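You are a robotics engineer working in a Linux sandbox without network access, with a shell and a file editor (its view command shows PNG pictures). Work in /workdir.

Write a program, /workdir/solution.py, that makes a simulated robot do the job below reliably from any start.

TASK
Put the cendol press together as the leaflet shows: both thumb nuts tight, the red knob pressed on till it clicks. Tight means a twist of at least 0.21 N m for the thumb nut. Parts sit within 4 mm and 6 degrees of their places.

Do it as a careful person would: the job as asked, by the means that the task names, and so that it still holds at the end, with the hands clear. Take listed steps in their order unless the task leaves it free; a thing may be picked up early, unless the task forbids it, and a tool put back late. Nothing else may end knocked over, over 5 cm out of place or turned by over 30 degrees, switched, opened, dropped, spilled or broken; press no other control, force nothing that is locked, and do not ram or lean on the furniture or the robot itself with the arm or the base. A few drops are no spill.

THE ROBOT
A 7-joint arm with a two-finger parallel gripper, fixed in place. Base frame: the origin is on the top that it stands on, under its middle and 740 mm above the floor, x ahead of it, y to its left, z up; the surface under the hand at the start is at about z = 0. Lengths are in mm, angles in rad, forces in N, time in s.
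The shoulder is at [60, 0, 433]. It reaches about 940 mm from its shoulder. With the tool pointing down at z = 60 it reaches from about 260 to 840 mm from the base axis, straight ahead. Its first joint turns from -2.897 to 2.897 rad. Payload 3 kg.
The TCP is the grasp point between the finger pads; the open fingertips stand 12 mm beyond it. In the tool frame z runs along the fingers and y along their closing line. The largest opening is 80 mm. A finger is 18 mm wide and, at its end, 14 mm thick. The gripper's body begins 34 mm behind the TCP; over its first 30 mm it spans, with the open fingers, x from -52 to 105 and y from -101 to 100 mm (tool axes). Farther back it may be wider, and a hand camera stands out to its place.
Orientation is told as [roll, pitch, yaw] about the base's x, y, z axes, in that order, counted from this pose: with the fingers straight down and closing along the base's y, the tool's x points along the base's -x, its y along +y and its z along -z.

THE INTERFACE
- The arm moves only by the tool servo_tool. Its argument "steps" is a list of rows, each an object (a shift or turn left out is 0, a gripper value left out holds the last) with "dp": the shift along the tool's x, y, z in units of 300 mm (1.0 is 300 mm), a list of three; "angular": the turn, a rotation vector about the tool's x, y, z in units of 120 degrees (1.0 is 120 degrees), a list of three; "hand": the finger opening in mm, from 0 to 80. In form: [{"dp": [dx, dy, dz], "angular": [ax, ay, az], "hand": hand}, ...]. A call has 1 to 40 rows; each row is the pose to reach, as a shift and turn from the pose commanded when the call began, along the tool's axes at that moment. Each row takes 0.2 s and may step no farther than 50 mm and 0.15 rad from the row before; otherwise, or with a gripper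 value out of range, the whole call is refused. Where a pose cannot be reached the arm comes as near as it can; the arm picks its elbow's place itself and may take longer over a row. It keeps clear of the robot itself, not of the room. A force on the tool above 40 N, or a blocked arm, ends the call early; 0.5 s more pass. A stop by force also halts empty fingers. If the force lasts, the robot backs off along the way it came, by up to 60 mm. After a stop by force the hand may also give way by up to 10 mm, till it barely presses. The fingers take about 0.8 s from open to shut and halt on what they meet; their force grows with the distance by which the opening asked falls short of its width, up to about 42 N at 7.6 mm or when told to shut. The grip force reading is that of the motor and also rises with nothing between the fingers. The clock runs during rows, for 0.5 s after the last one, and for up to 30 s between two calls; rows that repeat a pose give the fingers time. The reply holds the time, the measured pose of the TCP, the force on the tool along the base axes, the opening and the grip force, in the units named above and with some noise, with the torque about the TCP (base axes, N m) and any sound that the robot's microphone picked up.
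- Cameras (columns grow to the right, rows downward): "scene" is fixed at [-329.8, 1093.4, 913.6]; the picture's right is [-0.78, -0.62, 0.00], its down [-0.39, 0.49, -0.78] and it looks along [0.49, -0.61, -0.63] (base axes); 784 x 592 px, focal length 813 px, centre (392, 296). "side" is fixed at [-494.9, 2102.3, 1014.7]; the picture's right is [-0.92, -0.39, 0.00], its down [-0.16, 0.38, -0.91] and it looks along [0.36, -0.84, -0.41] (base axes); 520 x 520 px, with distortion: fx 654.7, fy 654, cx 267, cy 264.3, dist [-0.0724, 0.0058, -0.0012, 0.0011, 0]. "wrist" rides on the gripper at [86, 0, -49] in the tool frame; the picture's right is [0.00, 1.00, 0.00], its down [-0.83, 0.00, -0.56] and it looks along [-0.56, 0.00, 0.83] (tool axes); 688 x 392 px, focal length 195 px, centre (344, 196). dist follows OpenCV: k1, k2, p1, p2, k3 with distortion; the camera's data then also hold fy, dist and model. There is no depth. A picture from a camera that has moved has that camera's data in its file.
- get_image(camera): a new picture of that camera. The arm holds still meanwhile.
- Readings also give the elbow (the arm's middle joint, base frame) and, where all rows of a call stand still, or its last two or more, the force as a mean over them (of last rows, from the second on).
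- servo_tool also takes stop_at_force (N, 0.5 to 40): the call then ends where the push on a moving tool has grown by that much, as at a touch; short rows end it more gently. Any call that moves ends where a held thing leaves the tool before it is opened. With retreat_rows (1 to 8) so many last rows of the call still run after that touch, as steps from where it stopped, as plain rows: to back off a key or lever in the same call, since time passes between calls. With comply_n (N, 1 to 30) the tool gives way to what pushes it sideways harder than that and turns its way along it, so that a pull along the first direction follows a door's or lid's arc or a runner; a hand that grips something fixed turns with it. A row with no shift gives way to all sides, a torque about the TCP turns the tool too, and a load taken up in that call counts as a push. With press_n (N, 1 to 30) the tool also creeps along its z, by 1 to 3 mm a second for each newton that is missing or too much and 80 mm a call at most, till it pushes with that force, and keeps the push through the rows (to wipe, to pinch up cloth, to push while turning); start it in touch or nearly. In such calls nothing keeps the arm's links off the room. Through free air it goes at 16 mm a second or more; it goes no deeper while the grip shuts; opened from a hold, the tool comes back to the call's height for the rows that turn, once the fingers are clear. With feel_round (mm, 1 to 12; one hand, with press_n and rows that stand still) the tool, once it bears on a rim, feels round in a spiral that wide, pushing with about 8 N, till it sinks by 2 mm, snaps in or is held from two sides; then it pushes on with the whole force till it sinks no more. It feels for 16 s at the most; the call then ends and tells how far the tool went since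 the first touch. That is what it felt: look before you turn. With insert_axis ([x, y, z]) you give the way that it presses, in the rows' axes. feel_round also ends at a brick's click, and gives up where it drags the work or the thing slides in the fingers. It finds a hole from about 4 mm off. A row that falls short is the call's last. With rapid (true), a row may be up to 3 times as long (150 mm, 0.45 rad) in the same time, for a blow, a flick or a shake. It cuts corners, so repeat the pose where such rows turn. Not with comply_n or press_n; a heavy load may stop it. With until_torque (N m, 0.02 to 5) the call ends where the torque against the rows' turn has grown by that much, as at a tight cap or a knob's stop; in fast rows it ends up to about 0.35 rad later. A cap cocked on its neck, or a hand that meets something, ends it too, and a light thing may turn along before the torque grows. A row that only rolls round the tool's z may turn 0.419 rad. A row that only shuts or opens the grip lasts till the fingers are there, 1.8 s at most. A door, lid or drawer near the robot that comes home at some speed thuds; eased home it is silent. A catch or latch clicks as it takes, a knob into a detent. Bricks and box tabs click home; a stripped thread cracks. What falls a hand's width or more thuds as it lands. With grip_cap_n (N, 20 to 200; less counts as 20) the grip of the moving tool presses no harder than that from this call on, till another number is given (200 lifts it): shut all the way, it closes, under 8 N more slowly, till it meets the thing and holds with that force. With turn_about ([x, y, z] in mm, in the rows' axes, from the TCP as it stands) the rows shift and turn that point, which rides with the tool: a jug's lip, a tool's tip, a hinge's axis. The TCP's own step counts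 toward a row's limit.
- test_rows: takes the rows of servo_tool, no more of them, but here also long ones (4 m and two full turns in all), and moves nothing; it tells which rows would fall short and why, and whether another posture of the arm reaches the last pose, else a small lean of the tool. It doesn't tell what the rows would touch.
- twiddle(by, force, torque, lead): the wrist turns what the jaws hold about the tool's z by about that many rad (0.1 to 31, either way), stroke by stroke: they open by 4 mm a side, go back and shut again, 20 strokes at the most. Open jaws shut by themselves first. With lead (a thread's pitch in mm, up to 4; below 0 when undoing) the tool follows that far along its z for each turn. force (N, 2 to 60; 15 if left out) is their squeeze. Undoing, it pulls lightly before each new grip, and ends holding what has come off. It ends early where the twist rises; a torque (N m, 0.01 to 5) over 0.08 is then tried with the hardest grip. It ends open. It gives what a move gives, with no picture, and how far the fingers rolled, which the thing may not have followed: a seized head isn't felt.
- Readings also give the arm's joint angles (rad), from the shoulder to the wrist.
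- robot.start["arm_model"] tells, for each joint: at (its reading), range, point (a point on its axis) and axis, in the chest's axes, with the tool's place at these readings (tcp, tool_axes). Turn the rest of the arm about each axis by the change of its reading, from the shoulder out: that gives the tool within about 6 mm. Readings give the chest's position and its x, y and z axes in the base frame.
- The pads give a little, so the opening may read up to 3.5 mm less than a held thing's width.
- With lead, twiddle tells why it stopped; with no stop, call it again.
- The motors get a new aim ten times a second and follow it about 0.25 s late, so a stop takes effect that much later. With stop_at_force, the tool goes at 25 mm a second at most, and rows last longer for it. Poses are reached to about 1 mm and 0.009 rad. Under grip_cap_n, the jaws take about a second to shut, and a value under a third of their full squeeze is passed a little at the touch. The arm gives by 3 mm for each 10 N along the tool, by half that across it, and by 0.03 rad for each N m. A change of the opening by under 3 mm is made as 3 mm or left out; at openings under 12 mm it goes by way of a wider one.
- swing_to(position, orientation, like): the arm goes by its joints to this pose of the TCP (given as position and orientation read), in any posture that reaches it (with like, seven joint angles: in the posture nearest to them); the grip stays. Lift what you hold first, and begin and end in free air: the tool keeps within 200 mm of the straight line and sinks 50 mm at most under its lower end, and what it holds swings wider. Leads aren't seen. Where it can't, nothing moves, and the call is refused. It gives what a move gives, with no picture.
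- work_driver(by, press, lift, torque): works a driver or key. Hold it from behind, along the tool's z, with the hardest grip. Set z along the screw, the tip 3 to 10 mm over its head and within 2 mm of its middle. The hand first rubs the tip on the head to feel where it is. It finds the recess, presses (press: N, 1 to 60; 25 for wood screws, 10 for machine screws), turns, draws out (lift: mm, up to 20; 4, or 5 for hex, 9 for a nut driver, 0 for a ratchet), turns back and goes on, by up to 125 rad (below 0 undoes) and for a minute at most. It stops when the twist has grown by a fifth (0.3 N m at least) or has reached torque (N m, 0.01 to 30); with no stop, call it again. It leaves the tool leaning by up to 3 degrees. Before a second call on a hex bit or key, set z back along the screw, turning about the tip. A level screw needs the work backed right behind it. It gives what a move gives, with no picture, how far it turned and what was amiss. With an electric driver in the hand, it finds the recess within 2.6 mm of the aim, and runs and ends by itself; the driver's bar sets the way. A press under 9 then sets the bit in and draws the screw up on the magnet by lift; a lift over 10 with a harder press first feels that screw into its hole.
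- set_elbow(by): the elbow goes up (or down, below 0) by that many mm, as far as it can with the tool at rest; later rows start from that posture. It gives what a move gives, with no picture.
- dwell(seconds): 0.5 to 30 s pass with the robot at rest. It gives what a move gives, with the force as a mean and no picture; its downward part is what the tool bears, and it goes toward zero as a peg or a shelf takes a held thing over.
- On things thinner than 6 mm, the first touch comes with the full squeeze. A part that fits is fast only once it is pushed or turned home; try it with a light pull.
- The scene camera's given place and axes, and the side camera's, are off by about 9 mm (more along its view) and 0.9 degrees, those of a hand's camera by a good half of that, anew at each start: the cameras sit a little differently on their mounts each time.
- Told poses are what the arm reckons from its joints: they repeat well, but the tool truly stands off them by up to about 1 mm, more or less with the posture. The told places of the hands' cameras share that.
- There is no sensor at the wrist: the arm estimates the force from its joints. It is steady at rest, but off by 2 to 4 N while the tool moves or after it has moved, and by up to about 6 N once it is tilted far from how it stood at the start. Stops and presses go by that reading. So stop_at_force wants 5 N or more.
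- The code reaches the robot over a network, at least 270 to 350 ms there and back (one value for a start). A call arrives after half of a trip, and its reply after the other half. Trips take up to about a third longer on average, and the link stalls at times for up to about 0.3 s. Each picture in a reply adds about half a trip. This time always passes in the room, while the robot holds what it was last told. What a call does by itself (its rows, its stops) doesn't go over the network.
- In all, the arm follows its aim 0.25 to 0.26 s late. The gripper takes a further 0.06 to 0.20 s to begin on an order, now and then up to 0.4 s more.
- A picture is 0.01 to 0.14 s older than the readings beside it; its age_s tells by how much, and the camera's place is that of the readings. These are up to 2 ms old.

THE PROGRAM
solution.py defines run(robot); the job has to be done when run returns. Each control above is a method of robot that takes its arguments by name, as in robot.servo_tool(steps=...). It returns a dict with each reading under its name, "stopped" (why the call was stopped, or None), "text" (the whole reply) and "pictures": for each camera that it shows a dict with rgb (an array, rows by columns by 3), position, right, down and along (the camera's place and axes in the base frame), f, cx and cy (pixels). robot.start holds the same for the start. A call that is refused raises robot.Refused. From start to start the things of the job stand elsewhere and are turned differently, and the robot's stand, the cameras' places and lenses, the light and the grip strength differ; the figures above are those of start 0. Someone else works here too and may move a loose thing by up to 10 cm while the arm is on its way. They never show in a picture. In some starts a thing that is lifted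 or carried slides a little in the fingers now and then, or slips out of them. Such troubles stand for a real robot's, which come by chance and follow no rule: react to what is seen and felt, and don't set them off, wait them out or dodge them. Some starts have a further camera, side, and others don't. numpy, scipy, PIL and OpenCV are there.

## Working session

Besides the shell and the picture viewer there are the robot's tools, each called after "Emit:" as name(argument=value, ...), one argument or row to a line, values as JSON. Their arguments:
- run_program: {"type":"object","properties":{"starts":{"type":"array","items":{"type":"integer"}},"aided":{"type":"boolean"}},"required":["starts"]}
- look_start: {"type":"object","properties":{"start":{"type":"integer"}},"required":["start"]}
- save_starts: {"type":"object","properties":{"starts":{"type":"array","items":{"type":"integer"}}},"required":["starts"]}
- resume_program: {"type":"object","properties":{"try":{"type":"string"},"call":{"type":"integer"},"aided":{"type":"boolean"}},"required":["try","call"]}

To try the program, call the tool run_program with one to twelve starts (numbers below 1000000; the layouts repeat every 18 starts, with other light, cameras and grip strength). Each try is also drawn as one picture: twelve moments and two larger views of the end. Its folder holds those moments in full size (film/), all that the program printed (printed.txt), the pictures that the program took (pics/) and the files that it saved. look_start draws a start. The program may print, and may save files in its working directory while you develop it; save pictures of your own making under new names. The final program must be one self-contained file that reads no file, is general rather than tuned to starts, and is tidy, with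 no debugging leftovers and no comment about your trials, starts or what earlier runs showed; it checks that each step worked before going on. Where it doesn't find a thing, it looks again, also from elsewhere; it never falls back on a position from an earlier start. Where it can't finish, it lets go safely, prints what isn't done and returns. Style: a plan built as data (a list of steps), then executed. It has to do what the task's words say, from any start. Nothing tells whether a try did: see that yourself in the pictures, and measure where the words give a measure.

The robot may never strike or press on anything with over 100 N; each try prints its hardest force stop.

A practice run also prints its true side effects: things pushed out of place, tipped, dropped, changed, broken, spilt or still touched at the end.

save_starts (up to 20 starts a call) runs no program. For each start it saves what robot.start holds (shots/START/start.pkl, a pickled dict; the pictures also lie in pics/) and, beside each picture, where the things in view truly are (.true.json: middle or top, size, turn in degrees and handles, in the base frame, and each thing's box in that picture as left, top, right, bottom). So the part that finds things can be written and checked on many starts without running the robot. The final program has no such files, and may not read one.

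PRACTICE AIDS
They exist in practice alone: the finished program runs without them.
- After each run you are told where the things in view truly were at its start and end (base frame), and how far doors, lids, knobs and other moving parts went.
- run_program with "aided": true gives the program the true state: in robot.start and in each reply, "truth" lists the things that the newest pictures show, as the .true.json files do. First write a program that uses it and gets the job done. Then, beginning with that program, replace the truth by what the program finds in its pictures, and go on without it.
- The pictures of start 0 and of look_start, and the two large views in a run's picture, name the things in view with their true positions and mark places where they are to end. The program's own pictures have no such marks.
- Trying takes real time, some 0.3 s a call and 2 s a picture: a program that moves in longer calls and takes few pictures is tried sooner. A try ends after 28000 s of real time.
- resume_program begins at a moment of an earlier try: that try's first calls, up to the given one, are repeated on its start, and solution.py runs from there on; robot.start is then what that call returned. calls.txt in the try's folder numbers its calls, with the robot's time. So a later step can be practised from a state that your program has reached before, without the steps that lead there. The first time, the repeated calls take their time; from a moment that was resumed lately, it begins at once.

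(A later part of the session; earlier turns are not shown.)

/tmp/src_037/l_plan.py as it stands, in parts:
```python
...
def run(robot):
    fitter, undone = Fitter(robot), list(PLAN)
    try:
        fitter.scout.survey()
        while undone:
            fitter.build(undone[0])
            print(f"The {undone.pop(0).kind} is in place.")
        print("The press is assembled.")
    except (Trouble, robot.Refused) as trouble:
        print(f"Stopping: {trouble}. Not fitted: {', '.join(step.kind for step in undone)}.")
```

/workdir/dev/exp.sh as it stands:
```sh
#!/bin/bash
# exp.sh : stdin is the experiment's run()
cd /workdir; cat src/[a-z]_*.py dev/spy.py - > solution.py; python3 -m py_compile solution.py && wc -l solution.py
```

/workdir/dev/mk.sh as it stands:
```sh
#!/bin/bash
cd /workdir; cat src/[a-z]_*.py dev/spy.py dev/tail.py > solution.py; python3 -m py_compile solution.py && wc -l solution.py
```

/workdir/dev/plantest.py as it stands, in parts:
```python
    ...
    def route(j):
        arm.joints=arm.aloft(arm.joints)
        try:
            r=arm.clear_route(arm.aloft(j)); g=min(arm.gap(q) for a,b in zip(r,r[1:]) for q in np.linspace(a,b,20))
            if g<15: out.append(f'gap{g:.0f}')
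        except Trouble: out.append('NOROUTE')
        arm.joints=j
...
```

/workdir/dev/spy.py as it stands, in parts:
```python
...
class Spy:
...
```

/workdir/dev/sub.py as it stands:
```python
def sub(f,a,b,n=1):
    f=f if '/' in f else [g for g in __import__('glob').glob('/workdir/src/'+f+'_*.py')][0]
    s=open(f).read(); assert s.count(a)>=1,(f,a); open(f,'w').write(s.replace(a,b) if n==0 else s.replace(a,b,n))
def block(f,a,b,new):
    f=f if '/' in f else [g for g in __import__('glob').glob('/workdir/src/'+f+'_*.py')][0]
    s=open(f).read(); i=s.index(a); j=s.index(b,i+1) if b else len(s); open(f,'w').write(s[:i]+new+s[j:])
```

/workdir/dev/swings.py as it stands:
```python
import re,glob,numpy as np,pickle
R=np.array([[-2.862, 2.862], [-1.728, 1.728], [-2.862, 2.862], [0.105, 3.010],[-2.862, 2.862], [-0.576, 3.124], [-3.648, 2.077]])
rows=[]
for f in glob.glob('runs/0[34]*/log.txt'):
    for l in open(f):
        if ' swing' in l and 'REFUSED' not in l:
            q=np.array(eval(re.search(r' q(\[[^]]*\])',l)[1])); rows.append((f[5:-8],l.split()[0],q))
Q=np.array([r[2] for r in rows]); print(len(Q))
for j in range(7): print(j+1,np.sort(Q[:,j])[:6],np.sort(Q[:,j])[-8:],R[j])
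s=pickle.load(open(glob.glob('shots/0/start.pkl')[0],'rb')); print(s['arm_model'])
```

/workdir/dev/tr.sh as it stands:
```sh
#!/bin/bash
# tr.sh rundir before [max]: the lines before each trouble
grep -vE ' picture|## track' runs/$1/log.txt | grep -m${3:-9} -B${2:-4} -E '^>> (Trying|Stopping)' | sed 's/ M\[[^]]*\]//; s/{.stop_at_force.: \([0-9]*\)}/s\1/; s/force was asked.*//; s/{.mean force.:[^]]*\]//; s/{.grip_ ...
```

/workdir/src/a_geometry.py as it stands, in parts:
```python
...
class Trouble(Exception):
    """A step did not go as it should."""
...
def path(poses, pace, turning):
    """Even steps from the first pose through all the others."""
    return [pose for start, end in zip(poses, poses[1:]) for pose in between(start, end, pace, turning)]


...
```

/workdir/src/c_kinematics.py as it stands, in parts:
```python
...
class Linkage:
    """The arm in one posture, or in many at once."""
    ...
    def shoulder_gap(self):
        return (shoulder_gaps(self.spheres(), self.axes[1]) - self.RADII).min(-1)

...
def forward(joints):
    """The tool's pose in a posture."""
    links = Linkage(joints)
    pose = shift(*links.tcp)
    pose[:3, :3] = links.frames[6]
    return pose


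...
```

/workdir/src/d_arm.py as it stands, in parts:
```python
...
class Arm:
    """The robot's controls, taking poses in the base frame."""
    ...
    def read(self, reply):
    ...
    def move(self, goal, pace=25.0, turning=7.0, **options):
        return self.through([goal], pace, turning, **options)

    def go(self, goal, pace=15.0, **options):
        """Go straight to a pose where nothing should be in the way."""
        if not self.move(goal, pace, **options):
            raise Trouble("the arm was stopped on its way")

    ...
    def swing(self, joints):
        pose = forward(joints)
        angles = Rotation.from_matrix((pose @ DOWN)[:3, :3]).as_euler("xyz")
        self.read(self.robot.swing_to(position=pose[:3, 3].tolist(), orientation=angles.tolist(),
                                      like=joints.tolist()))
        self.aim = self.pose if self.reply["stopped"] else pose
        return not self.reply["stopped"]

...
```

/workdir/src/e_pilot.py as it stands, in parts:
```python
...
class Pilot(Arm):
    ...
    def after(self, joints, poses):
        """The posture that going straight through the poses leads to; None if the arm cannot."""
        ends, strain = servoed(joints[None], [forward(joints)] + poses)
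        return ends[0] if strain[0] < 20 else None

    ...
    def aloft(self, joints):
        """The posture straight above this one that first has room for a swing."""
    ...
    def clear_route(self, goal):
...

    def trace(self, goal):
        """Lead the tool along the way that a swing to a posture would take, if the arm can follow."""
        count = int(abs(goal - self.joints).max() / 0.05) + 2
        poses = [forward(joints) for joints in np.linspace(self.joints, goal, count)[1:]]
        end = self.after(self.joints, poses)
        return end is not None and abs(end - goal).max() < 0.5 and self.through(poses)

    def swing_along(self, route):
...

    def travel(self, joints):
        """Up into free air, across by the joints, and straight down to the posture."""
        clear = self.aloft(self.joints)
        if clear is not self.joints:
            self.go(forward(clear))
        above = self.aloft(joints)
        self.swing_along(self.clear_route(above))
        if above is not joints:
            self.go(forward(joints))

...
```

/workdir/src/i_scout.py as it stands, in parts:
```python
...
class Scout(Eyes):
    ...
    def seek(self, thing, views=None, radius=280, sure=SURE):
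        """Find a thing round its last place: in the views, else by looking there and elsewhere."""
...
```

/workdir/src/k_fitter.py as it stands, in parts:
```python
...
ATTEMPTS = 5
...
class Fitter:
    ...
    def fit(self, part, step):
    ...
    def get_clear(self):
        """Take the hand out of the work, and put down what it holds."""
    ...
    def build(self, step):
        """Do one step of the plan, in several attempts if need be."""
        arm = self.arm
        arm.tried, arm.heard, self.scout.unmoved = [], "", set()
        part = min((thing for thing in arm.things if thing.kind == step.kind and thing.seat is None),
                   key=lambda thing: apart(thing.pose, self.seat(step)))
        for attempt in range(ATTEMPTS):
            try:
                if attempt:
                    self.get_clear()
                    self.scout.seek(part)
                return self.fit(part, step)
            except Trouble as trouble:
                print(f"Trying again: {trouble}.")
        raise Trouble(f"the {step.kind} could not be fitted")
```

```bash
cd /workdir && cat >> dev/swings.py <<'EOF'
print()
for n,c,q in rows:
    if q[3]>2.96 or q[5]<-0.49: print(n,c,q)
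EOF
python3 dev/swings.py | tail -n +9 | head -70
```

```text
{'at': [0.39427, 0.00681, 0.00192, 2.40053, -0.00035, 0.73461, 0.39549], 'range': [[-2.86234, 2.86234], [-1.72788, 1.72788], [-2.86234, 2.86234], [0.10472, 3.03687], [-2.86234, 2.86234], [-0.57596, 3.12414], [-3.64774, 2.07694]], 'point': [[60.0, 0.0, 0.0], [60.0, 0.0, 0.0], [62.0, 0.8, 316.0], [138.1, 32.7, 315.5], [432.0, 155.6, 85.7], [432.0, 155.6, 85.7], [513.1, 189.5, -21.4]], 'axis': [[0.0, 0.0, 1.0], [-0.3841, 0.9233, 0.0], [0.0063, 0.0026, 1.0], [-0.3858, 0.9226, 0.0], [0.6181, 0.2585, -0.7423], [-0.3861, 0.9225, -0.0002], [-0.0003, -0.0004, -1.0]], 'slides': [False, False, False, False, False, False, False], 'tcp': [513.1, 189.4, -121.4], 'tool_axes': [[-1.0, -0.0009, 0.0003], [-0.0009, 1.0, -0.0004], [-0.0003, -0.0004, -1.0]]}

037_start2 81 [ 0.16  0.22 -1.62  2.63 -2.72 -0.56 -0.05]
037_start2 82 [ 0.6   0.28 -1.15  2.54 -2.62 -0.54 -0.3 ]
037_start2 391 [-0.99 -0.38 -0.28  2.99 -0.38  0.86 -0.24]
037_start2 596 [ 1.24  0.24 -1.57  2.66 -2.64 -0.54 -2.58]
038_start4 13 [-0.47 -0.3   0.23  2.98  0.28  0.98  0.11]
038_start4 17 [ 0.78 -0.3  -0.16  2.99 -0.26  0.96 -0.13]
038_start4 31 [-0.46 -0.3   0.23  2.99  0.29  0.97  0.11]
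038_start4 35 [ 0.78 -0.3  -0.16  2.99 -0.26  0.96 -0.13]
038_start4 49 [-0.46 -0.3   0.23  2.99  0.28  0.97  0.12]
038_start4 53 [ 0.78 -0.3  -0.16  2.99 -0.26  0.96 -0.13]
038_start4 67 [-0.46 -0.3   0.23  2.99  0.28  0.97  0.11]
038_start4 71 [ 0.78 -0.3  -0.16  2.98 -0.26  0.97 -0.14]
038_start4 85 [-0.46 -0.3   0.22  2.98  0.28  0.97  0.11]
038_start4 89 [ 0.78 -0.3  -0.16  2.98 -0.26  0.97 -0.13]
038_start4 103 [-0.46 -0.3   0.22  2.98  0.28  0.97  0.12]
038_start4 107 [ 0.78 -0.3  -0.16  2.98 -0.26  0.97 -0.14]
038_start4 121 [-0.46 -0.3   0.23  2.99  0.29  0.97  0.11]
038_start4 125 [ 0.78 -0.29 -0.16  2.98 -0.26  0.97 -0.14]
038_start4 139 [-0.45 -0.3   0.22  2.98  0.28  0.97  0.12]
038_start4 143 [ 0.78 -0.29 -0.15  2.98 -0.26  0.97 -0.14]
038_start4 146 [-0.45 -0.29  0.21  2.98  0.28  0.97  0.12]
038_start4 150 [ 0.77 -0.29 -0.16  2.98 -0.26  0.97 -0.14]
038_start4 164 [-0.45 -0.3   0.22  2.99  0.29  0.97  0.12]
038_start4 168 [ 0.78 -0.29 -0.16  2.98 -0.26  0.97 -0.13]
038_start4 182 [-0.45 -0.3   0.22  2.98  0.28  0.97  0.12]
038_start4 186 [ 0.78 -0.29 -0.16  2.98 -0.26  0.97 -0.13]
038_start4 200 [-0.45 -0.3   0.22  2.98  0.28  0.97  0.11]
038_start4 204 [ 0.78 -0.29 -0.16  2.98 -0.26  0.97 -0.14]
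038_start4 218 [-0.45 -0.29  0.22  2.98  0.28  0.97  0.12]
038_start4 222 [ 0.78 -0.29 -0.16  2.98 -0.26  0.97 -0.14]
038_start4 236 [-0.46 -0.3   0.22  2.98  0.28  0.97  0.12]
038_start4 240 [ 0.78 -0.29 -0.16  2.98 -0.26  0.97 -0.13]
038_start4 254 [-0.46 -0.3   0.22  2.98  0.28  0.97  0.11]
038_start4 258 [ 0.78 -0.29 -0.16  2.98 -0.26  0.97 -0.14]
038_start4 272 [-0.45 -0.3   0.22  2.98  0.28  0.97  0.12]
038_start4 276 [ 0.77 -0.29 -0.16  2.98 -0.26  0.97 -0.13]
038_start4 290 [-0.45 -0.3   0.21  2.98  0.28  0.97  0.11]
038_start4 294 [ 0.78 -0.29 -0.16  2.98 -0.26  0.97 -0.14]
038_start4 297 [-0.45 -0.3   0.22  2.98  0.28  0.97  0.12]
038_start4 301 [ 0.77 -0.29 -0.15  2.98 -0.26  0.97 -0.14]
038_start4 315 [-0.46 -0.3   0.22  2.98  0.29  0.97  0.11]
038_start4 319 [ 0.77 -0.29 -0.16  2.98 -0.26  0.97 -0.14]
038_start4 333 [-0.46 -0.3   0.22  2.98  0.28  0.97  0.12]
038_start4 337 [ 0.77 -0.29 -0.16  2.98 -0.26  0.97 -0.13]
038_start4 351 [-0.45 -0.29  0.22  2.98  0.28  0.97  0.12]
038_start4 355 [ 0.77 -0.29 -0.16  2.98 -0.26  0.96 -0.14]
038_start4 369 [-0.45 -0.3   0.22  2.98  0.28  0.97  0.12]
038_start4 373 [ 0.78 -0.29 -0.16  2.98 -0.27  0.97 -0.13]
038_start4 387 [-0.45 -0.29  0.22  2.98  0.28  0.97  0.13]
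038_start4 391 [ 0.78 -0.29 -0.16  2.98 -0.26  0.97 -0.13]
038_start4 405 [-0.46 -0.29  0.22  2.98  0.28  0.97  0.12]
038_start4 409 [ 0.78 -0.29 -0.17  2.98 -0.27  0.96 -0.13]
038_start4 423 [-0.46 -0.29  0.22  2.98  0.28  0.97  0.12]
038_start4 427 [ 0.78 -0.29 -0.16  2.98 -0.26  0.97 -0.14]
038_start4 441 [-0.46 -0.3   0.22  2.98  0.29  0.97  0.12]
038_start4 445 [ 0.78 -0.29 -0.16  2.98 -0.26  0.96 -0.13]
041_start11 132 [ 1.79 -0.12 -1.11  2.98  0.11  0.31 -2.76]
040_start4 13 [-0.46 -0.3   0.23  2.99  0.28  0.97  0.11]
040_start4 17 [ 0.78 -0.3  -0.15  2.99 -0.26  0.96 -0.13]
040_start4 25 [-0.37 -0.37  0.3   2.98  0.36  0.68  0.43]
040_start4 29 [ 0.29 -0.37 -0.29  2.98 -0.36  0.68 -0.43]
041_start14 84 [ 0.26 -0.37 -0.28  2.99 -0.37  0.85 -0.24]
041_start14 97 [ 0.27 -0.37 -0.28  2.99 -0.37  0.86 -0.24]
041_start14 110 [ 0.26 -0.38 -0.28  2.99 -0.37  0.85 -0.24]
041_start14 123 [ 0.26 -0.37 -0.27  2.99 -0.37  0.85 -0.25]
037_start6 25 [-1.55 -0.35  0.22  2.98  0.31  0.67  0.46]
037_start6 29 [-0.96 -0.36 -0.29  2.98 -0.36  0.67 -0.43]
037_start6 104 [ 0.18  0.23 -1.65  2.65 -2.7  -0.57  0.23]
```

```bash
cd /workdir && dev/exp.sh <<'EOF'
def run(robot):
    spy=Spy(robot); arm=Arm(spy); arm.opening=0
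    q0=arm.joints.copy()
    def t(q,tag):
        try:
            arm.swing(np.array(q)); print(tag,'ok',np.round(q,2),'->',np.round(arm.joints-q,2),arm.pose[:3,3].round()); return True
        except robot.Refused as e:
            print(tag,'REFUSED',np.round(q,2),forward(np.array(q))[:3,3].round(), 'gap',Linkage(np.array(q)).shoulder_gap().round()); return False
    for g in ([-.19,-.7,1.12,2.99,.99,.77,-.53],[1.55,.31,-1.06,2.55,-2.55,-.51,.66]):
        g=np.array(g)
        for f in (1,.9,.8,.6,.4,.2):
            if t(q0+(g-q0)*f,f): break
        for f2 in np.arange(f+.05,1.01,.05):
            if not t(q0+(g-q0)*f2,round(f2,2)): break
        t((q0+arm.joints)/2,'back'); t(q0,'back')
EOF
```

```text
1817 solution.py
```

Emit:
resume_program(
  try="042_start11",
  call=229,
)

```text
start 11: the program ran to its end; ended at 435 s after 20 calls; force stops 0; side effects: press sieve is still touched; picture: runs/043_start11/film.png
truly, at the start (base frame, mm): press base middle [293.0, 179.0, 89.0], turned -169.0 degrees; enamel bowl middle [334.0, 360.0, 24.0], turned 0.0 degrees; spacer middle [320.0, -177.0, 41.0], turned 143.0 degrees; spacer middle [319.0, -130.0, 41.0], turned 66.0 degrees; cradle plate middle [263.0, -90.0, 23.0], turned -90.0 degrees; yoke bar middle [190.0, -90.0, 25.0], turned -90.0 degrees; sieve cup middle [217.0, 530.0, 15.0], turned -90.0 degrees; barrel middle [377.0, 530.0, 34.0], turned -90.0 degrees; plunger middle [290.0, 488.0, 78.0], turned 168.0 degrees; barrel lid middle [218.0, 448.0, 12.0], turned -90.0 degrees; thumb nut middle [360.0, -62.0, 12.0], turned -90.0 degrees; thumb nut middle [360.0, -118.0, 12.0], turned -90.0 degrees; palm knob middle [218.0, 366.0, 20.0], turned -90.0 degrees; cendol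 press leaflet middle [553.0, 200.0, 133.0], turned -88.0 degrees; draining tray middle [293.0, 448.0, 7.0], turned -90.0 degrees
truly, at the end (base frame, mm): press base middle [293.0, 179.0, 89.0], turned -169.0 degrees; enamel bowl middle [293.0, 180.0, 38.0], turned -61.0 degrees; spacer middle [368.0, 193.0, 115.0], turned 177.0 degrees; spacer middle [218.0, 164.0, 115.0], turned 166.0 degrees; cradle plate middle [294.0, 179.0, 74.0], turned 11.0 degrees; yoke bar middle [190.0, -90.0, 25.0], turned -90.0 degrees; sieve cup middle [295.0, 180.0, 199.0], turned -84.0 degrees; barrel middle [377.0, 530.0, 34.0], turned -90.0 degrees; plunger middle [290.0, 488.0, 78.0], turned 168.0 degrees; barrel lid middle [218.0, 448.0, 12.0], turned -90.0 degrees; thumb nut middle [360.0, -62.0, 12.0], turned -90.0 degrees; thumb nut middle [360.0, -118.0, 12.0], turned -90.0 degrees; palm knob middle [218.0, 366.0, 20.0], turned -90.0 degrees; cendol press leaflet middle [553.0, 200.0, 133.0], turned -88.0 degrees; draining tray middle [293.0, 448.0, 7.0], turned -90.0 degrees; ribbed tray middle [285.0, -90.0, 10.0], turned -90.0 degrees
1 REFUSED [-0.19 -0.7   1.12  2.99  0.99  0.77 -0.53] [292. 178. 250.] gap 36.0
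0.9 REFUSED [-0.12 -0.64  1.07  2.95  0.94  0.76 -0.55] [288. 207. 258.] gap 50.0
0.8 ok [-0.05 -0.59  1.01  2.91  0.88  0.74 -0.57] -> [ 0.04  0.02 -0.04  0.01 -0.04 -0.03  0.02] [284. 233. 266.]
0.85 REFUSED [-0.08 -0.62  1.04  2.93  0.91  0.75 -0.56] [286. 221. 262.] gap 58.0
back ok [ 0.26 -0.35  0.77  2.76  0.65  0.68 -0.64] -> [ 0.03  0.01 -0.03  0.   -0.01 -0.01  0.01] [264. 327. 294.]
back ok [ 0.53 -0.14  0.57  2.6   0.46  0.64 -0.74] -> [ 0.   -0.    0.    0.   -0.    0.    0.01] [248. 400. 301.]
1 REFUSED [ 1.55  0.31 -1.06  2.55 -2.55 -0.51  0.66] [294. 179. 213.] gap 115.0
0.9 REFUSED [ 1.45  0.26 -0.9   2.55 -2.25 -0.39  0.52] [301. 250. 208.] gap 107.0
0.8 REFUSED [ 1.35  0.22 -0.73  2.56 -1.95 -0.28  0.38] [315. 309. 216.] gap 104.0
0.6 ok [ 1.14  0.13 -0.41  2.57 -1.35 -0.05  0.1 ] -> [-0.05 -0.    0.05  0.    0.02  0.01 -0.02] [349. 381. 251.]
0.65 ok [ 1.19  0.15 -0.49  2.57 -1.5  -0.11  0.17] -> [-0.09 -0.    0.09 -0.01 -0.05  0.02  0.04] [341. 368. 241.]
0.7 ok [ 1.24  0.17 -0.57  2.56 -1.65 -0.16  0.24] -> [ 0.01 -0.   -0.01  0.01  0.03  0.   -0.03] [333. 353. 232.]
0.75 ok [ 1.3   0.2  -0.65  2.56 -1.8  -0.22  0.31] -> [ 0.01 -0.   -0.01  0.    0.02 -0.   -0.01] [324. 332. 223.]
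0.8 ok [ 1.35  0.22 -0.73  2.56 -1.95 -0.28  0.38] -> [ 0.03  0.01 -0.03  0.    0.01 -0.   -0.  ] [315. 308. 215.]
0.85 ok [ 1.4   0.24 -0.81  2.56 -2.1  -0.34  0.45] -> [ 0.04  0.   -0.04  0.    0.02 -0.   -0.02] [307. 280. 211.]
0.9 ok [ 1.45  0.26 -0.9   2.55 -2.25 -0.39  0.52] -> [ 0.03  0.   -0.04  0.01  0.04 -0.   -0.04] [301. 250. 208.]
0.95 ok [ 1.5   0.29 -0.98  2.55 -2.4  -0.45  0.59] -> [-0.01 -0.    0.    0.    0.    0.   -0.01] [297. 216. 208.]
1.0 ok [ 1.55  0.31 -1.06  2.55 -2.55 -0.51  0.66] -> [ 0.02  0.01 -0.02  0.    0.01  0.   -0.01] [294. 180. 213.]
back REFUSED [ 1.05  0.09 -0.25  2.58 -1.04  0.07 -0.04] [360. 394. 267.] gap 154.0
back REFUSED [ 0.53 -0.14  0.57  2.6   0.46  0.64 -0.74] [248. 400. 301.] gap 173.0
```

```bash
cd /workdir && cat dev/sub.py && python3 - <<'EOF'
import sys; sys.path.insert(0,'dev')
import re
p='src/e_pilot.py'; s=open(p).read()
a=s.index('    def trace(self, goal):'); b=s.index('    def travel(self, joints):')
s=s[:a]+'''    def cross(self, start, end):
        """Swing between postures: in halves if it is far or refused, a refused bit by the servo."""
        span = abs(end - start).max()
        try:
            if span < 1.4:
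                return self.swing(end)
        except self.robot.Refused:
            if span < 0.2:
                return self.after(self.joints, [forward(end)]) is not None and self.move(forward(end))
        return self.cross(start, (start + end) / 2) and self.cross((start + end) / 2, end)

'''+s[b:]
s=s.replace('''        self.swing_along(self.clear_route(above))
''','''        route = self.clear_route(above)
        if not all(map(self.cross, route, route[1:])):
            raise Trouble("the arm was stopped on its way")
''')
open(p,'w').write(s)
EOF
grep -n "swing_along\|\.trace(" src/*.py dev/*.py
```

```text
def sub(f,a,b,n=1):
    f=f if '/' in f else [g for g in __import__('glob').glob('/workdir/src/'+f+'_*.py')][0]
    s=open(f).read(); assert s.count(a)>=1,(f,a); open(f,'w').write(s.replace(a,b) if n==0 else s.replace(a,b,n))
def block(f,a,b,new):
    f=f if '/' in f else [g for g in __import__('glob').glob('/workdir/src/'+f+'_*.py')][0]
    s=open(f).read(); i=s.index(a); j=s.index(b,i+1) if b else len(s); open(f,'w').write(s[:i]+new+s[j:])
src/h_eyes.py:24:        self.trace()
src/h_eyes.py:39:            self.trace()
```

```bash
cd /workdir && python3 - <<'EOF'
import sys; sys.path.insert(0,'dev')
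from sub import *
block('k','''        for attempt in range(ATTEMPTS):''',None,'''        for attempt in range(ATTEMPTS):
            try:
                if attempt:
                    self.get_clear()
                    self.scout.seek(part)
                return self.fit(part, step)
            except (Trouble, arm.robot.Refused) as trouble:
                print(f"Attempt {attempt + 1} at the {step.kind}: {trouble}.")
        raise Trouble(f"the {step.kind} could not be fitted")

    def retire(self):
        """End with the hand empty and well clear of everything."""
        arm = self.arm
        try:
            self.get_clear()
            arm.go(forward(arm.aloft(arm.joints)))
        except (Trouble, arm.robot.Refused) as trouble:
            print(f"The hand may not be clear: {trouble}.")


''')
sub('l','''for step in undone)}.")
''','''for step in undone)}.")
    fitter.retire()
''') if open('src/l_plan.py').read().endswith('\n') else open('src/l_plan.py','a').write('\n    fitter.retire()\n')
EOF
sed -i 's/(Trying|Stopping)/(Trying|Attempt|Stopping|The hand)/' dev/tr.sh; tail -14 src/l_plan.py; dev/mk.sh; cat dev/dropexp.py
```

```text
]


def run(robot):
    fitter, undone = Fitter(robot), list(PLAN)
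    try:
        fitter.scout.survey()
        while undone:
            fitter.build(undone[0])
            print(f"The {undone.pop(0).kind} is in place.")
        print("The press is assembled.")
    except (Trouble, robot.Refused) as trouble:
        print(f"Stopping: {trouble}. Not fitted: {', '.join(step.kind for step in undone)}.")
    fitter.retire()
1843 solution.py

def run(robot):
    import traceback
    spy=Spy(robot); F=Fitter(spy); arm=F.arm; sc=F.scout; look=Eyes.look; cur={'k':'survey'}
    def look2(self):
        a=self.arm; spy.tag=cur['k']
        spy.extra=dict(mount=self.mount,told=self.told_mount,grey=getattr(self,'grey',None),hold=a.hold,held=a.things.index(a.held) if a.held else None,things=[(t.kind,t.pose,t.seat) for t in a.things])
        return look(self)
    Eyes.look=look2
    rng=np.random.default_rng(int(abs(robot.start['position'][0])*10))
    sc.survey()
    F.draw=False
    for i,step in enumerate(PLAN):
        try:
            cur['k']='take'; arm.tried=[]
            part=min((t for t in arm.things if t.kind==step.kind and not getattr(t,'done',0)),key=lambda t:apart(t.pose,F.seat(step))); part.done=1
            F.grip(part,step); F.withdraw()
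            f=rng.uniform(0,0.7); d=(F.seat(step)-arm.aim)[:3,3]*(f,f,0)
            for g in (1,.5,0):
                goal=shift(*(g*d))@shift(z=rng.uniform(-70,10))@arm.aim
                if arm.can_pass([goal]): arm.move(goal); break
            part.pose=arm.pose@arm.hold; arm.opening=HANDLING[part.kind].released
            arm.follow(between(arm.aim,shift(*(unit(d)*30+10*UP))@arm.aim,10,5)); arm.held=None; spy.dwell(seconds=3)
            arm.things.remove(part); sc.unmoved=set()
            cur['k']=f'fallen{i}{step.kind}'; spy.note('DROP',i,step.kind,part.pose[:3,3].round().tolist())
            sc.tour(part.pose[:3,3],SEARCH_GAZES)
            T=[t for t in spy.truth if NAMES.get(t['name'],t['name'])==step.kind]
            T=[t for t in T if all(length(t['centre'][:2]-o.pose[:2,3])>6 for o in arm.things if o.kind==step.kind)]
            if T:
                t=min(T,key=lambda t:length(t['centre'][:2]-part.pose[:2,3])); print(step.kind,'h',round(part.pose[2,3]),'went',round(length(t['centre'][:2]-part.pose[:2,3])),'tilt',t['tilt'],t['foot_top_z'])
                cur['k']=f'close{i}{step.kind}'
                sc.tour(np.array(t['centre']),[(210,-50,25),(200,0,21),(210,50,25)])
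            else: print(step.kind,'lost')
        except Trouble as e:
            print(step.kind,e)
            try: F.get_clear()
            except Trouble: pass
        except Exception: print(traceback.format_exc()[-600:]); return
```

Emit:
run_program(
  starts=[9,11,1,2,3,4,5,6],
  aided=true,
)

```text
start 9: the program ran to its end; ended at 1545 s after 831 calls; force stops 1, the hardest at 40 N; side effects: none; picture: runs/044_start9/film.png
truly, at the start (base frame, mm): press base middle [317.0, 180.0, 89.0], turned 178.0 degrees; enamel bowl middle [362.0, 344.0, 24.0], turned 64.0 degrees; spacer middle [325.0, 33.0, 41.0], turned -28.0 degrees; spacer middle [322.0, -135.0, 41.0], turned -134.0 degrees; cradle plate middle [259.0, -63.0, 23.0], turned -88.0 degrees; yoke bar middle [186.0, -66.0, 25.0], turned -88.0 degrees; sieve cup middle [237.0, 519.0, 15.0], turned -94.0 degrees; barrel middle [397.0, 508.0, 34.0], turned -94.0 degrees; plunger middle [317.0, 513.0, 78.0], turned -94.0 degrees; barrel lid middle [240.0, 424.0, 12.0], turned 158.0 degrees; thumb nut middle [355.0, -32.0, 12.0], turned -88.0 degrees; thumb nut middle [357.0, -88.0, 12.0], turned -88.0 degrees; palm knob middle [227.0, 355.0, 20.0], turned -94.0 degrees; draining tray middle [307.0, 432.0, 7.0], turned -94.0 degrees; green napkin middle [288.0, 690.0, 15.0], its own corners [[259.0, 669.0, 1.0], [233.0, 700.0, 30.0], [226.0, 751.0, 3.0], [384.0, 616.0, 1.0]], 29% lying open
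truly, at the end (base frame, mm): press base middle [317.0, 180.0, 89.0], turned 178.0 degrees; enamel bowl middle [316.0, 181.0, 38.0], turned 3.0 degrees; spacer middle [241.0, 183.0, 115.0], turned 11.0 degrees; spacer middle [393.0, 177.0, 115.0], turned -84.0 degrees; cradle plate middle [317.0, 181.0, 74.0], turned 178.0 degrees; yoke bar middle [317.0, 180.0, 158.0], turned 178.0 degrees; sieve cup middle [317.0, 181.0, 82.0], turned -66.0 degrees; barrel middle [317.0, 181.0, 112.0], turned -75.0 degrees; plunger middle [317.0, 181.0, 156.0], turned 105.0 degrees; barrel lid middle [317.0, 181.0, 144.0], turned -174.0 degrees; thumb nut middle [241.0, 183.0, 172.0], turned -82.0 degrees; thumb nut middle [393.0, 177.0, 172.0], turned -22.0 degrees; palm knob middle [317.0, 181.0, 238.0], turned -106.0 degrees; cendol press leaflet middle [559.0, 101.0, 133.0], turned -90.0 degrees; ribbed tray middle [281.0, -62.0, 10.0], turned -88.0 degrees; draining tray middle [307.0, 432.0, 7.0], turned -94.0 degrees
The press is assembled.

start 11: the program ran to its end; ended at 1226 s after 711 calls; force stops 0; side effects: none; picture: runs/044_start11/film.png
truly, at the start (base frame, mm): press base middle [293.0, 179.0, 89.0], turned -169.0 degrees; enamel bowl middle [334.0, 360.0, 24.0], turned 0.0 degrees; spacer middle [320.0, -177.0, 41.0], turned 143.0 degrees; spacer middle [319.0, -130.0, 41.0], turned 66.0 degrees; cradle plate middle [263.0, -90.0, 23.0], turned -90.0 degrees; yoke bar middle [190.0, -90.0, 25.0], turned -90.0 degrees; sieve cup middle [217.0, 530.0, 15.0], turned -90.0 degrees; barrel middle [377.0, 530.0, 34.0], turned -90.0 degrees; plunger middle [290.0, 488.0, 78.0], turned 168.0 degrees; barrel lid middle [218.0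, 448.0, 12.0], turned -90.0 degrees; thumb nut middle [360.0, -62.0, 12.0], turned -90.0 degrees; thumb nut middle [360.0, -118.0, 12.0], turned -90.0 degrees; palm knob middle [218.0, 366.0, 20.0], turned -90.0 degrees; cendol press leaflet middle [553.0, 200.0, 133.0], turned -88.0 degrees; draining tray middle [293.0, 448.0, 7.0], turned -90.0 degrees
truly, at the end (base frame, mm): press base middle [293.0, 179.0, 89.0], turned -169.0 degrees; enamel bowl middle [293.0, 179.0, 38.0], turned -60.0 degrees; spacer middle [368.0, 193.0, 115.0], turned 154.0 degrees; spacer middle [219.0, 164.0, 115.0], turned 166.0 degrees; cradle plate middle [293.0, 179.0, 74.0], turned 11.0 degrees; sieve cup middle [293.0, 180.0, 82.0], turned 55.0 degrees; barrel middle [294.0, 180.0, 112.0], turned -139.0 degrees; plunger middle [294.0, 179.0, 156.0], turned 128.0 degrees; barrel lid middle [294.0, 180.0, 144.0], turned -162.0 degrees; thumb nut middle [228.0, 169.0, 180.0], turned -40.0 degrees; thumb nut middle [360.0, -119.0, 12.0], turned -90.0 degrees; palm knob middle [218.0, 366.0, 20.0], turned -90.0 degrees; draining tray middle [293.0, 448.0, 7.0], turned -90.0 degrees; green napkin middle [288.0, 690.0, 15.0], its own corners [[259.0, 669.0, 1.0], [233.0, 700.0, 30.0], [226.0, 751.0, 3.0], [384.0, 616.0, 1.0]], 29% lying open; cendol press leaflet middle [553.0, 200.0, 133.0], turned -88.0 degrees
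Attempt 1 at the sieve: the arm was stopped on its way.
Attempt 2 at the sieve: the arm was stopped on its way.
Attempt 3 at the sieve: the arm was stopped on its way.
Attempt 1 at the nut: the arm was stopped on its way.
Attempt 2 at the nut: the hand has no room to turn the nut.
Attempt 3 at the nut: the nut is nowhere to be seen.
Attempt 4 at the nut: the nut is nowhere to be seen.
Attempt 5 at the nut: the nut is nowhere to be seen.
Stopping: the nut could not be fitted. Not fitted: nut, nut, knob.

start 1: the program ran to its end; ended at 1366 s after 723 calls; force stops 0; side effects: none; picture: runs/044_start1/film.png
truly, at the start (base frame, mm): press base middle [319.0, 336.0, 89.0], turned -168.0 degrees; enamel bowl middle [360.0, 526.0, 24.0], turned -88.0 degrees; spacer middle [230.0, 199.0, 37.0], turned -31.0 degrees; spacer middle [368.0, -19.0, 41.0], turned -91.0 degrees; cradle plate middle [272.0, 58.0, 23.0], turned -91.0 degrees; yoke bar middle [199.0, 59.0, 25.0], turned -91.0 degrees; sieve cup middle [220.0, 662.0, 15.0], turned -88.0 degrees; barrel middle [380.0, 669.0, 34.0], turned -88.0 degrees; plunger middle [300.0, 666.0, 78.0], turned -88.0 degrees; barrel lid middle [223.0, 580.0, 12.0], turned -88.0 degrees; thumb nut middle [349.0, 156.0, 12.0], turned -20.0 degrees; thumb nut middle [369.0, 28.0, 12.0], turned -91.0 degrees; palm knob middle [267.0, 489.0, 20.0], turned -112.0 degrees
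truly, at the end (base frame, mm): press base middle [319.0, 336.0, 89.0], turned -168.0 degrees; enamel bowl middle [318.0, 336.0, 38.0], turned -147.0 degrees; spacer middle [245.0, 320.0, 115.0], turned 32.0 degrees; spacer middle [393.0, 352.0, 115.0], turned -47.0 degrees; cradle plate middle [320.0, 336.0, 74.0], turned -168.0 degrees; yoke bar middle [319.0, 336.0, 158.0], turned -167.0 degrees; sieve cup middle [320.0, 336.0, 82.0], turned -145.0 degrees; barrel middle [320.0, 336.0, 112.0], turned -96.0 degrees; plunger middle [320.0, 336.0, 156.0], turned -64.0 degrees; barrel lid middle [320.0, 336.0, 144.0], turned -64.0 degrees; thumb nut middle [245.0, 320.0, 172.0], turned 62.0 degrees; thumb nut middle [394.0, 352.0, 172.0], turned -90.0 degrees; palm knob middle [320.0, 336.0, 238.0], turned -150.0 degrees; cendol press leaflet middle [563.0, 406.0, 133.0], turned -92.0 degrees; draining tray middle [298.0, 583.0, 7.0], turned -88.0 degrees; ribbed tray middle [294.0, 57.0, 10.0], turned -91.0 degrees
The press is assembled.

start 2: the program ran to its end; ended at 1562 s after 777 calls; force stops 0; side effects: none; picture: runs/044_start2/film.png
truly, at the start (base frame, mm): press base middle [329.0, -115.0, 89.0], turned -76.0 degrees; enamel bowl middle [528.0, 10.0, 24.0], turned -39.0 degrees; spacer middle [246.0, -271.0, 41.0], turned -137.0 degrees; spacer middle [137.0, -374.0, 41.0], turned -137.0 degrees; cradle plate middle [125.0, -252.0, 23.0], turned -137.0 degrees; yoke bar middle [75.0, -199.0, 25.0], turned -137.0 degrees; sieve cup middle [523.0, 215.0, 15.0], turned -138.0 degrees; barrel middle [631.0, 97.0, 34.0], turned -138.0 degrees; plunger middle [577.0, 156.0, 78.0], turned -138.0 degrees; barrel lid middle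 [463.0, 160.0, 12.0], turned -138.0 degrees; thumb nut middle [212.0, -303.0, 12.0], turned -137.0 degrees; thumb nut middle [172.0, -342.0, 12.0], turned -137.0 degrees; palm knob middle [402.0, 105.0, 20.0], turned -138.0 degrees; draining tray middle [513.0, 104.0, 7.0], turned -138.0 degrees; cendol press leaflet middle [462.0, -313.0, 133.0], turned -133.0 degrees
truly, at the end (base frame, mm): press base middle [329.0, -115.0, 89.0], turned -76.0 degrees; enamel bowl middle [329.0, -116.0, 38.0], turned -14.0 degrees; spacer middle [347.0, -188.0, 115.0], turned -123.0 degrees; spacer middle [310.0, -42.0, 115.0], turned -73.0 degrees; cradle plate middle [330.0, -115.0, 74.0], turned -76.0 degrees; yoke bar middle [330.0, -115.0, 158.0], turned -76.0 degrees; sieve cup middle [330.0, -115.0, 82.0], turned 176.0 degrees; barrel middle [330.0, -116.0, 112.0], turned -164.0 degrees; plunger middle [330.0, -115.0, 156.0], turned 177.0 degrees; barrel lid middle [330.0, -115.0, 144.0], turned -140.0 degrees; thumb nut middle [348.0, -188.0, 172.0], turned -107.0 degrees; thumb nut middle [311.0, -41.0, 172.0], turned -72.0 degrees; palm knob middle [330.0, -115.0, 238.0], turned -174.0 degrees; cendol press leaflet middle [462.0, -313.0, 133.0], turned -133.0 degrees; ribbed tray middle [140.0, -268.0, 10.0], turned -137.0 degrees; draining tray middle [513.0, 104.0, 7.0], turned -138.0 degrees
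Attempt 1 at the nut: the fingers do not hold the nut.
The press is assembled.

start 3: the program ran to its end; ended at 1669 s after 902 calls; force stops 0; side effects: none; picture: runs/044_start3/film.png
truly, at the start (base frame, mm): press base middle [309.0, 169.0, 89.0], turned -112.0 degrees; enamel bowl middle [355.0, 382.0, 24.0], turned -91.0 degrees; spacer middle [321.0, -4.0, 41.0], turned 33.0 degrees; spacer middle [339.0, -178.0, 41.0], turned 45.0 degrees; cradle plate middle [263.0, -90.0, 23.0], turned -90.0 degrees; yoke bar middle [190.0, -90.0, 25.0], turned -90.0 degrees; sieve cup middle [223.0, 527.0, 15.0], turned -91.0 degrees; barrel middle [383.0, 524.0, 34.0], turned -91.0 degrees; plunger middle [315.0, 491.0, 78.0], turned -80.0 degrees; barrel lid middle [221.0, 445.0, 12.0], turned -91.0 degrees; thumb nut middle [360.0, -62.0, 12.0], turned -90.0 degrees; thumb nut middle [360.0, -118.0, 12.0], turned -90.0 degrees; palm knob middle [210.0, 363.0, 20.0], turned 92.0 degrees; draining tray middle [296.0, 444.0, 7.0], turned -91.0 degrees; green napkin middle [288.0, 690.0, 15.0], its own corners [[259.0, 669.0, 1.0], [233.0, 700.0, 30.0], [226.0, 751.0, 3.0], [384.0, 616.0, 1.0]], 29% lying open
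truly, at the end (base frame, mm): press base middle [309.0, 169.0, 89.0], turned -112.0 degrees; enamel bowl middle [310.0, 168.0, 38.0], turned -116.0 degrees; spacer middle [280.0, 99.0, 115.0], turned 97.0 degrees; spacer middle [337.0, 240.0, 115.0], turned 93.0 degrees; cradle plate middle [309.0, 170.0, 74.0], turned 68.0 degrees; yoke bar middle [309.0, 169.0, 158.0], turned 68.0 degrees; sieve cup middle [309.0, 170.0, 82.0], turned -163.0 degrees; barrel middle [309.0, 170.0, 112.0], turned -113.0 degrees; plunger middle [309.0, 169.0, 156.0], turned -149.0 degrees; barrel lid middle [309.0, 170.0, 144.0], turned -153.0 degrees; thumb nut middle [281.0, 99.0, 172.0], turned -129.0 degrees; thumb nut middle [337.0, 240.0, 172.0], turned 71.0 degrees; palm knob middle [309.0, 169.0, 238.0], turned 90.0 degrees; cendol press leaflet middle [553.0, 150.0, 133.0], turned -87.0 degrees; ribbed tray middle [285.0, -90.0, 10.0], turned -90.0 degrees; draining tray middle [296.0, 444.0, 7.0], turned -91.0 degrees
Attempt 1 at the sieve: the arm was stopped on its way.
Attempt 1 at the plunger: the fingers do not hold the plunger.
Attempt 1 at the nut: the fingers do not hold the nut.
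The press is assembled.

start 4: the program ran to its end; ended at 412 s after 233 calls; force stops 0; side effects: none; picture: runs/044_start4/film.png
truly, at the start (base frame, mm): press base middle [263.0, 277.0, 89.0], turned -95.0 degrees; enamel bowl middle [345.0, 475.0, 24.0], turned -90.0 degrees; spacer middle [332.0, 95.0, 41.0], turned -13.0 degrees; spacer middle [337.0, -73.0, 41.0], turned -71.0 degrees; cradle plate middle [258.0, 20.0, 23.0], turned -93.0 degrees; yoke bar middle [185.0, 24.0, 25.0], turned -93.0 degrees; sieve cup middle [210.0, 617.0, 15.0], turned -90.0 degrees; barrel middle [370.0, 617.0, 34.0], turned -90.0 degrees; plunger middle [290.0, 617.0, 78.0], turned -90.0 degrees; barrel lid middle [210.0, 535.0, 12.0], turned -90.0 degrees; thumb nut middle [356.0, 43.0, 12.0], turned -93.0 degrees; thumb nut middle [331.0, -11.0, 12.0], turned 137.0 degrees; palm knob middle [231.0, 466.0, 20.0], turned 115.0 degrees; cendol press leaflet middle [546.0, 273.0, 133.0], turned -88.0 degrees
truly, at the end (base frame, mm): press base middle [263.0, 277.0, 89.0], turned -95.0 degrees; enamel bowl middle [263.0, 277.0, 38.0], turned -126.0 degrees; spacer middle [256.0, 202.0, 115.0], turned -10.0 degrees; spacer middle [270.0, 353.0, 115.0], turned 3.0 degrees; cradle plate middle [262.0, 278.0, 74.0], turned -95.0 degrees; yoke bar middle [185.0, 24.0, 25.0], turned -93.0 degrees; sieve cup middle [210.0, 617.0, 15.0], turned -90.0 degrees; barrel middle [370.0, 617.0, 34.0], turned -90.0 degrees; plunger middle [290.0, 617.0, 78.0], turned -90.0 degrees; barrel lid middle [210.0, 535.0, 12.0], turned -90.0 degrees; thumb nut middle [356.0, 43.0, 12.0], turned -93.0 degrees; thumb nut middle [331.0, -11.0, 12.0], turned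 137.0 degrees; palm knob middle [231.0, 466.0, 20.0], turned 115.0 degrees; draining tray middle [285.0, 535.0, 7.0], turned -90.0 degrees; green napkin middle [287.0, 790.0, 15.0], its own corners [[259.0, 769.0, 1.0], [233.0, 800.0, 30.0], [226.0, 851.0, 3.0], [384.0, 716.0, 1.0]], 29% lying open
Attempt 1 at the sieve: the hand has no room at the sieve.
Attempt 2 at the sieve: the hand has no room at the sieve.
Attempt 3 at the sieve: the hand has no room at the sieve.
Attempt 4 at the sieve: the hand has no room at the sieve.
Attempt 5 at the sieve: the hand has no room at the sieve.
Stopping: the sieve could not be fitted. Not fitted: sieve, barrel, plunger, lid, yoke, nut, nut, knob.

start 5: the program ran to its end; ended at 1638 s after 827 calls; force stops 0; side effects: none; picture: runs/044_start5/film.png
truly, at the start (base frame, mm): press base middle [260.0, 256.0, 89.0], turned -87.0 degrees; enamel bowl middle [344.0, 497.0, 24.0], turned -115.0 degrees; spacer middle [360.0, 107.0, 41.0], turned -67.0 degrees; spacer middle [360.0, -65.0, 41.0], turned -90.0 degrees; cradle plate middle [263.0, 10.0, 23.0], turned -90.0 degrees; yoke bar middle [190.0, 10.0, 25.0], turned -90.0 degrees; sieve cup middle [239.0, 620.0, 15.0], turned -95.0 degrees; barrel middle [399.0, 606.0, 34.0], turned -95.0 degrees; plunger middle [319.0, 613.0, 78.0], turned -95.0 degrees; barrel lid middle [225.0, 525.0, 12.0], turned 26.0 degrees; thumb nut middle [360.0, 38.0, 12.0], turned -90.0 degrees; thumb nut middle [341.0, -15.0, 12.0], turned 36.0 degrees; palm knob middle [221.0, 429.0, 20.0], turned -137.0 degrees; cendol press leaflet middle [567.0, 321.0, 133.0], turned -90.0 degrees; ribbed tray middle [285.0, 10.0, 10.0], turned -90.0 degrees
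truly, at the end (base frame, mm): press base middle [260.0, 256.0, 89.0], turned -87.0 degrees; enamel bowl middle [261.0, 256.0, 38.0], turned -52.0 degrees; spacer middle [264.0, 180.0, 115.0], turned -54.0 degrees; spacer middle [256.0, 332.0, 115.0], turned -37.0 degrees; cradle plate middle [260.0, 257.0, 74.0], turned 93.0 degrees; yoke bar middle [261.0, 256.0, 158.0], turned 93.0 degrees; sieve cup middle [260.0, 257.0, 82.0], turned 8.0 degrees; barrel middle [261.0, 256.0, 112.0], turned 8.0 degrees; plunger middle [260.0, 256.0, 156.0], turned 130.0 degrees; barrel lid middle [261.0, 256.0, 144.0], turned 62.0 degrees; thumb nut middle [264.0, 180.0, 172.0], turned -75.0 degrees; thumb nut middle [256.0, 332.0, 172.0], turned 82.0 degrees; palm knob middle [260.0, 256.0, 238.0], turned -164.0 degrees; cendol press leaflet middle [567.0, 321.0, 133.0], turned -90.0 degrees; ribbed tray middle [285.0, 10.0, 10.0], turned -90.0 degrees; draining tray middle [307.0, 532.0, 7.0], turned -95.0 degrees
Attempt 1 at the cradle: the cradle could not be brought over its place.
Attempt 1 at the nut: the fingers do not hold the nut.
The press is assembled.

start 6: the program ran to its end; ended at 1475 s after 750 calls; force stops 0; side effects: none; picture: runs/044_start6/film.png
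truly, at the start (base frame, mm): press base middle [337.0, -97.0, 89.0], turned -7.0 degrees; enamel bowl middle [554.0, 32.0, 24.0], turned 55.0 degrees; spacer middle [226.0, -239.0, 41.0], turned 147.0 degrees; spacer middle [114.0, -369.0, 41.0], turned 103.0 degrees; cradle plate middle [122.0, -250.0, 23.0], turned -135.0 degrees; yoke bar middle [71.0, -198.0, 25.0], turned -135.0 degrees; sieve cup middle [514.0, 217.0, 15.0], turned -135.0 degrees; barrel middle [627.0, 104.0, 34.0], turned -135.0 degrees; plunger middle [571.0, 160.0, 78.0], turned -135.0 degrees; barrel lid middle [456.0, 159.0, 12.0], turned -135.0 degrees; thumb nut middle [211.0, -298.0, 12.0], turned -135.0 degrees; thumb nut middle [148.0, -332.0, 12.0], turned -141.0 degrees; palm knob middle [398.0, 101.0, 20.0], turned -135.0 degrees; draining tray middle [509.0, 106.0, 7.0], turned -135.0 degrees; green napkin middle [692.0, 285.0, 15.0], its own corners [[657.0, 290.0, 1.0], [660.0, 330.0, 30.0], [691.0, 371.0, 3.0], [707.0, 164.0, 1.0]], 29% lying open
truly, at the end (base frame, mm): press base middle [337.0, -97.0, 89.0], turned -7.0 degrees; enamel bowl middle [336.0, -98.0, 38.0], turned 9.0 degrees; spacer middle [412.0, -106.0, 115.0], turned 174.0 degrees; spacer middle [261.0, -88.0, 115.0], turned 156.0 degrees; cradle plate middle [337.0, -97.0, 74.0], turned -7.0 degrees; yoke bar middle [337.0, -97.0, 158.0], turned -7.0 degrees; sieve cup middle [337.0, -97.0, 82.0], turned -171.0 degrees; barrel middle [338.0, -98.0, 112.0], turned -172.0 degrees; plunger middle [338.0, -98.0, 156.0], turned -162.0 degrees; barrel lid middle [337.0, -98.0, 144.0], turned 139.0 degrees; thumb nut middle [412.0, -106.0, 172.0], turned -68.0 degrees; thumb nut middle [261.0, -88.0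, 172.0], turned 173.0 degrees; palm knob middle [338.0, -98.0, 238.0], turned -162.0 degrees; cendol press leaflet middle [513.0, -263.0, 133.0], turned -136.0 degrees; ribbed tray middle [138.0, -265.0, 10.0], turned -135.0 degrees; draining tray middle [509.0, 106.0, 7.0], turned -135.0 degrees
The press is assembled.
```

```bash
cd /workdir && W=260 dev/tr.sh 044_start11 5 5 | cut -c1-230
```

```text
REFUSED swing_to it found no way there; nothing moved [-.19 -.7 1.12 2.99 .98 .77 -.53] [293. 178. 250.]
212 t394.1 swing p[269.0,306.3,288.5] o[.126,-.065,1.04] F[-1.6,2.8,-1.8] w57.7/33.1 q[.15,-.42,.86,2.79,.72,.71,-.64] 
REFUSED swing_to it found no way there; nothing moved [-.19 -.7 1.12 2.99 .98 .77 -.53] [293. 178. 250.]
213 t395.7 swing p[281.5,247.1,270.8] o[.072,-.035,.799] F[-1.3,1.7,-1.7] w57.7/33.0 q[.02,-.54,.95,2.9,.82,.71,-.56] 
REFUSED swing_to it found no way there; nothing moved [-.19 -.7 1.12 2.99 .98 .77 -.53] [293. 178. 250.]
>> Attempt 1 at the sieve: the arm was stopped on its way.
--
REFUSED swing_to it found no way there; nothing moved [-.2 -.72 1.14 2.99 1. .78 .16] [293. 178. 250.]
246 t466.3 swing p[289.9,286.3,288.4] o[.134,-.01,.513] F[-2.2,1.1,-1.2] w57.5/32.5 q[.05,-.45,.9,2.8,.76,.72,-.2] 
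REFUSED swing_to it found no way there; nothing moved [-.2 -.72 1.14 2.99 1. .78 .16] [293. 178. 250.]
247 t467.9 swing p[289.7,236.9,270.4] o[.07,.009,.19] F[-2.2,2.5,-1.6] w57.5/33.4 q[-.06,-.58,1.0,2.9,.86,.74,-.01] 
REFUSED swing_to it found no way there; nothing moved [-.2 -.72 1.14 2.99 1. .78 .16] [293. 178. 250.]
>> Attempt 2 at the sieve: the arm was stopped on its way.
--
REFUSED swing_to it found no way there; nothing moved [-.18 -.67 1.1 2.99 .95 .75 -.87] [293. 178. 250.]
289 t549.8 swing p[296.3,259.9,277.4] o[.072,-.085,1.279] F[-3.0,.2,.3] w57.4/32.2 q[.09,-.43,.83,2.85,.7,.67,-.99] 
REFUSED swing_to it found no way there; nothing moved [-.18 -.67 1.1 2.99 .95 .75 -.87] [293. 178. 250.]
290 t551.2 swing p[294.3,221.9,265.8] o[.049,-.042,1.094] F[-1.8,1.1,-.5] w57.4/33.4 q[-.01,-.53,.92,2.92,.79,.69,-.91] 
REFUSED swing_to it found no way there; nothing moved [-.18 -.67 1.1 2.99 .95 .75 -.87] [293. 178. 250.]
>> Attempt 3 at the sieve: the arm was stopped on its way.
--
pinpoint nut 186 .64 [-.2 .16 .33 -. -. .] err [-.4 .2 .3]
554 t1004.0 servo1 p[359.6,-61.8,20.9] o[.002,-.002,-.695] F[-2.6,.8,.2] w29.3/32.9 q[-.23,.72,.04,2.77,.08,-.35,.42] }
gauge nut 38 .66 .8 [.92 .23 -.21 .17 -.74 -.] err [-.9 .8 .5]
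556 t1005.9 servo2 s22 p[360.1,-62.2,36.3] o[.002,-.002,-.695] F[-.3,1.3,-1.6] w29.3/33.2 q[-.23,.65,.04,2.8,.08,-.32,.42] 
557 t1008.6 servo7 s22 p[359.5,-61.9,85.8] o[.002,-.003,-.695] F[-1.4,3.0,-1.7] w0.0/24.2 q[-.22,.43,.04,2.9,.09,-.19,.42] stopped in row 7: the held thing left the tool; the commande 
>> Attempt 1 at the nut: the arm was stopped on its way.
--
617 t1110.8 servo11 s13 p[225.4,167.5,188.2] o[.002,.22,-2.945] F[-1.0,.5,.8] w29.2/32.4 q[2.46,.2,-1.79,2.89,-2.41,-.13,-.23] 
gauge nut 40 .38 .2 [. -.13 .09 .01 -.4 .05] err [-6.2 -2.9 1.]
gate nut post [.87 .5 .] -6.0 [-1. .5 .8]
619 t1112.3 servo1 p[225.3,167.4,187.0] o[.002,.22,-2.945] F[-1.1,.6,.9] w29.2/33.1 q[2.44,.19,-1.78,2.89,-2.41,-.12,-.24] 
620 t1113.5 servo1 p[225.2,167.5,187.0] o[.002,.22,-2.945] F[-1.1,.5,1.6] w41.2/.1 q[2.44,.19,-1.78,2.89,-2.41,-.13,-.24] }
>> Attempt 2 at the nut: the hand has no room to turn the nut.
```

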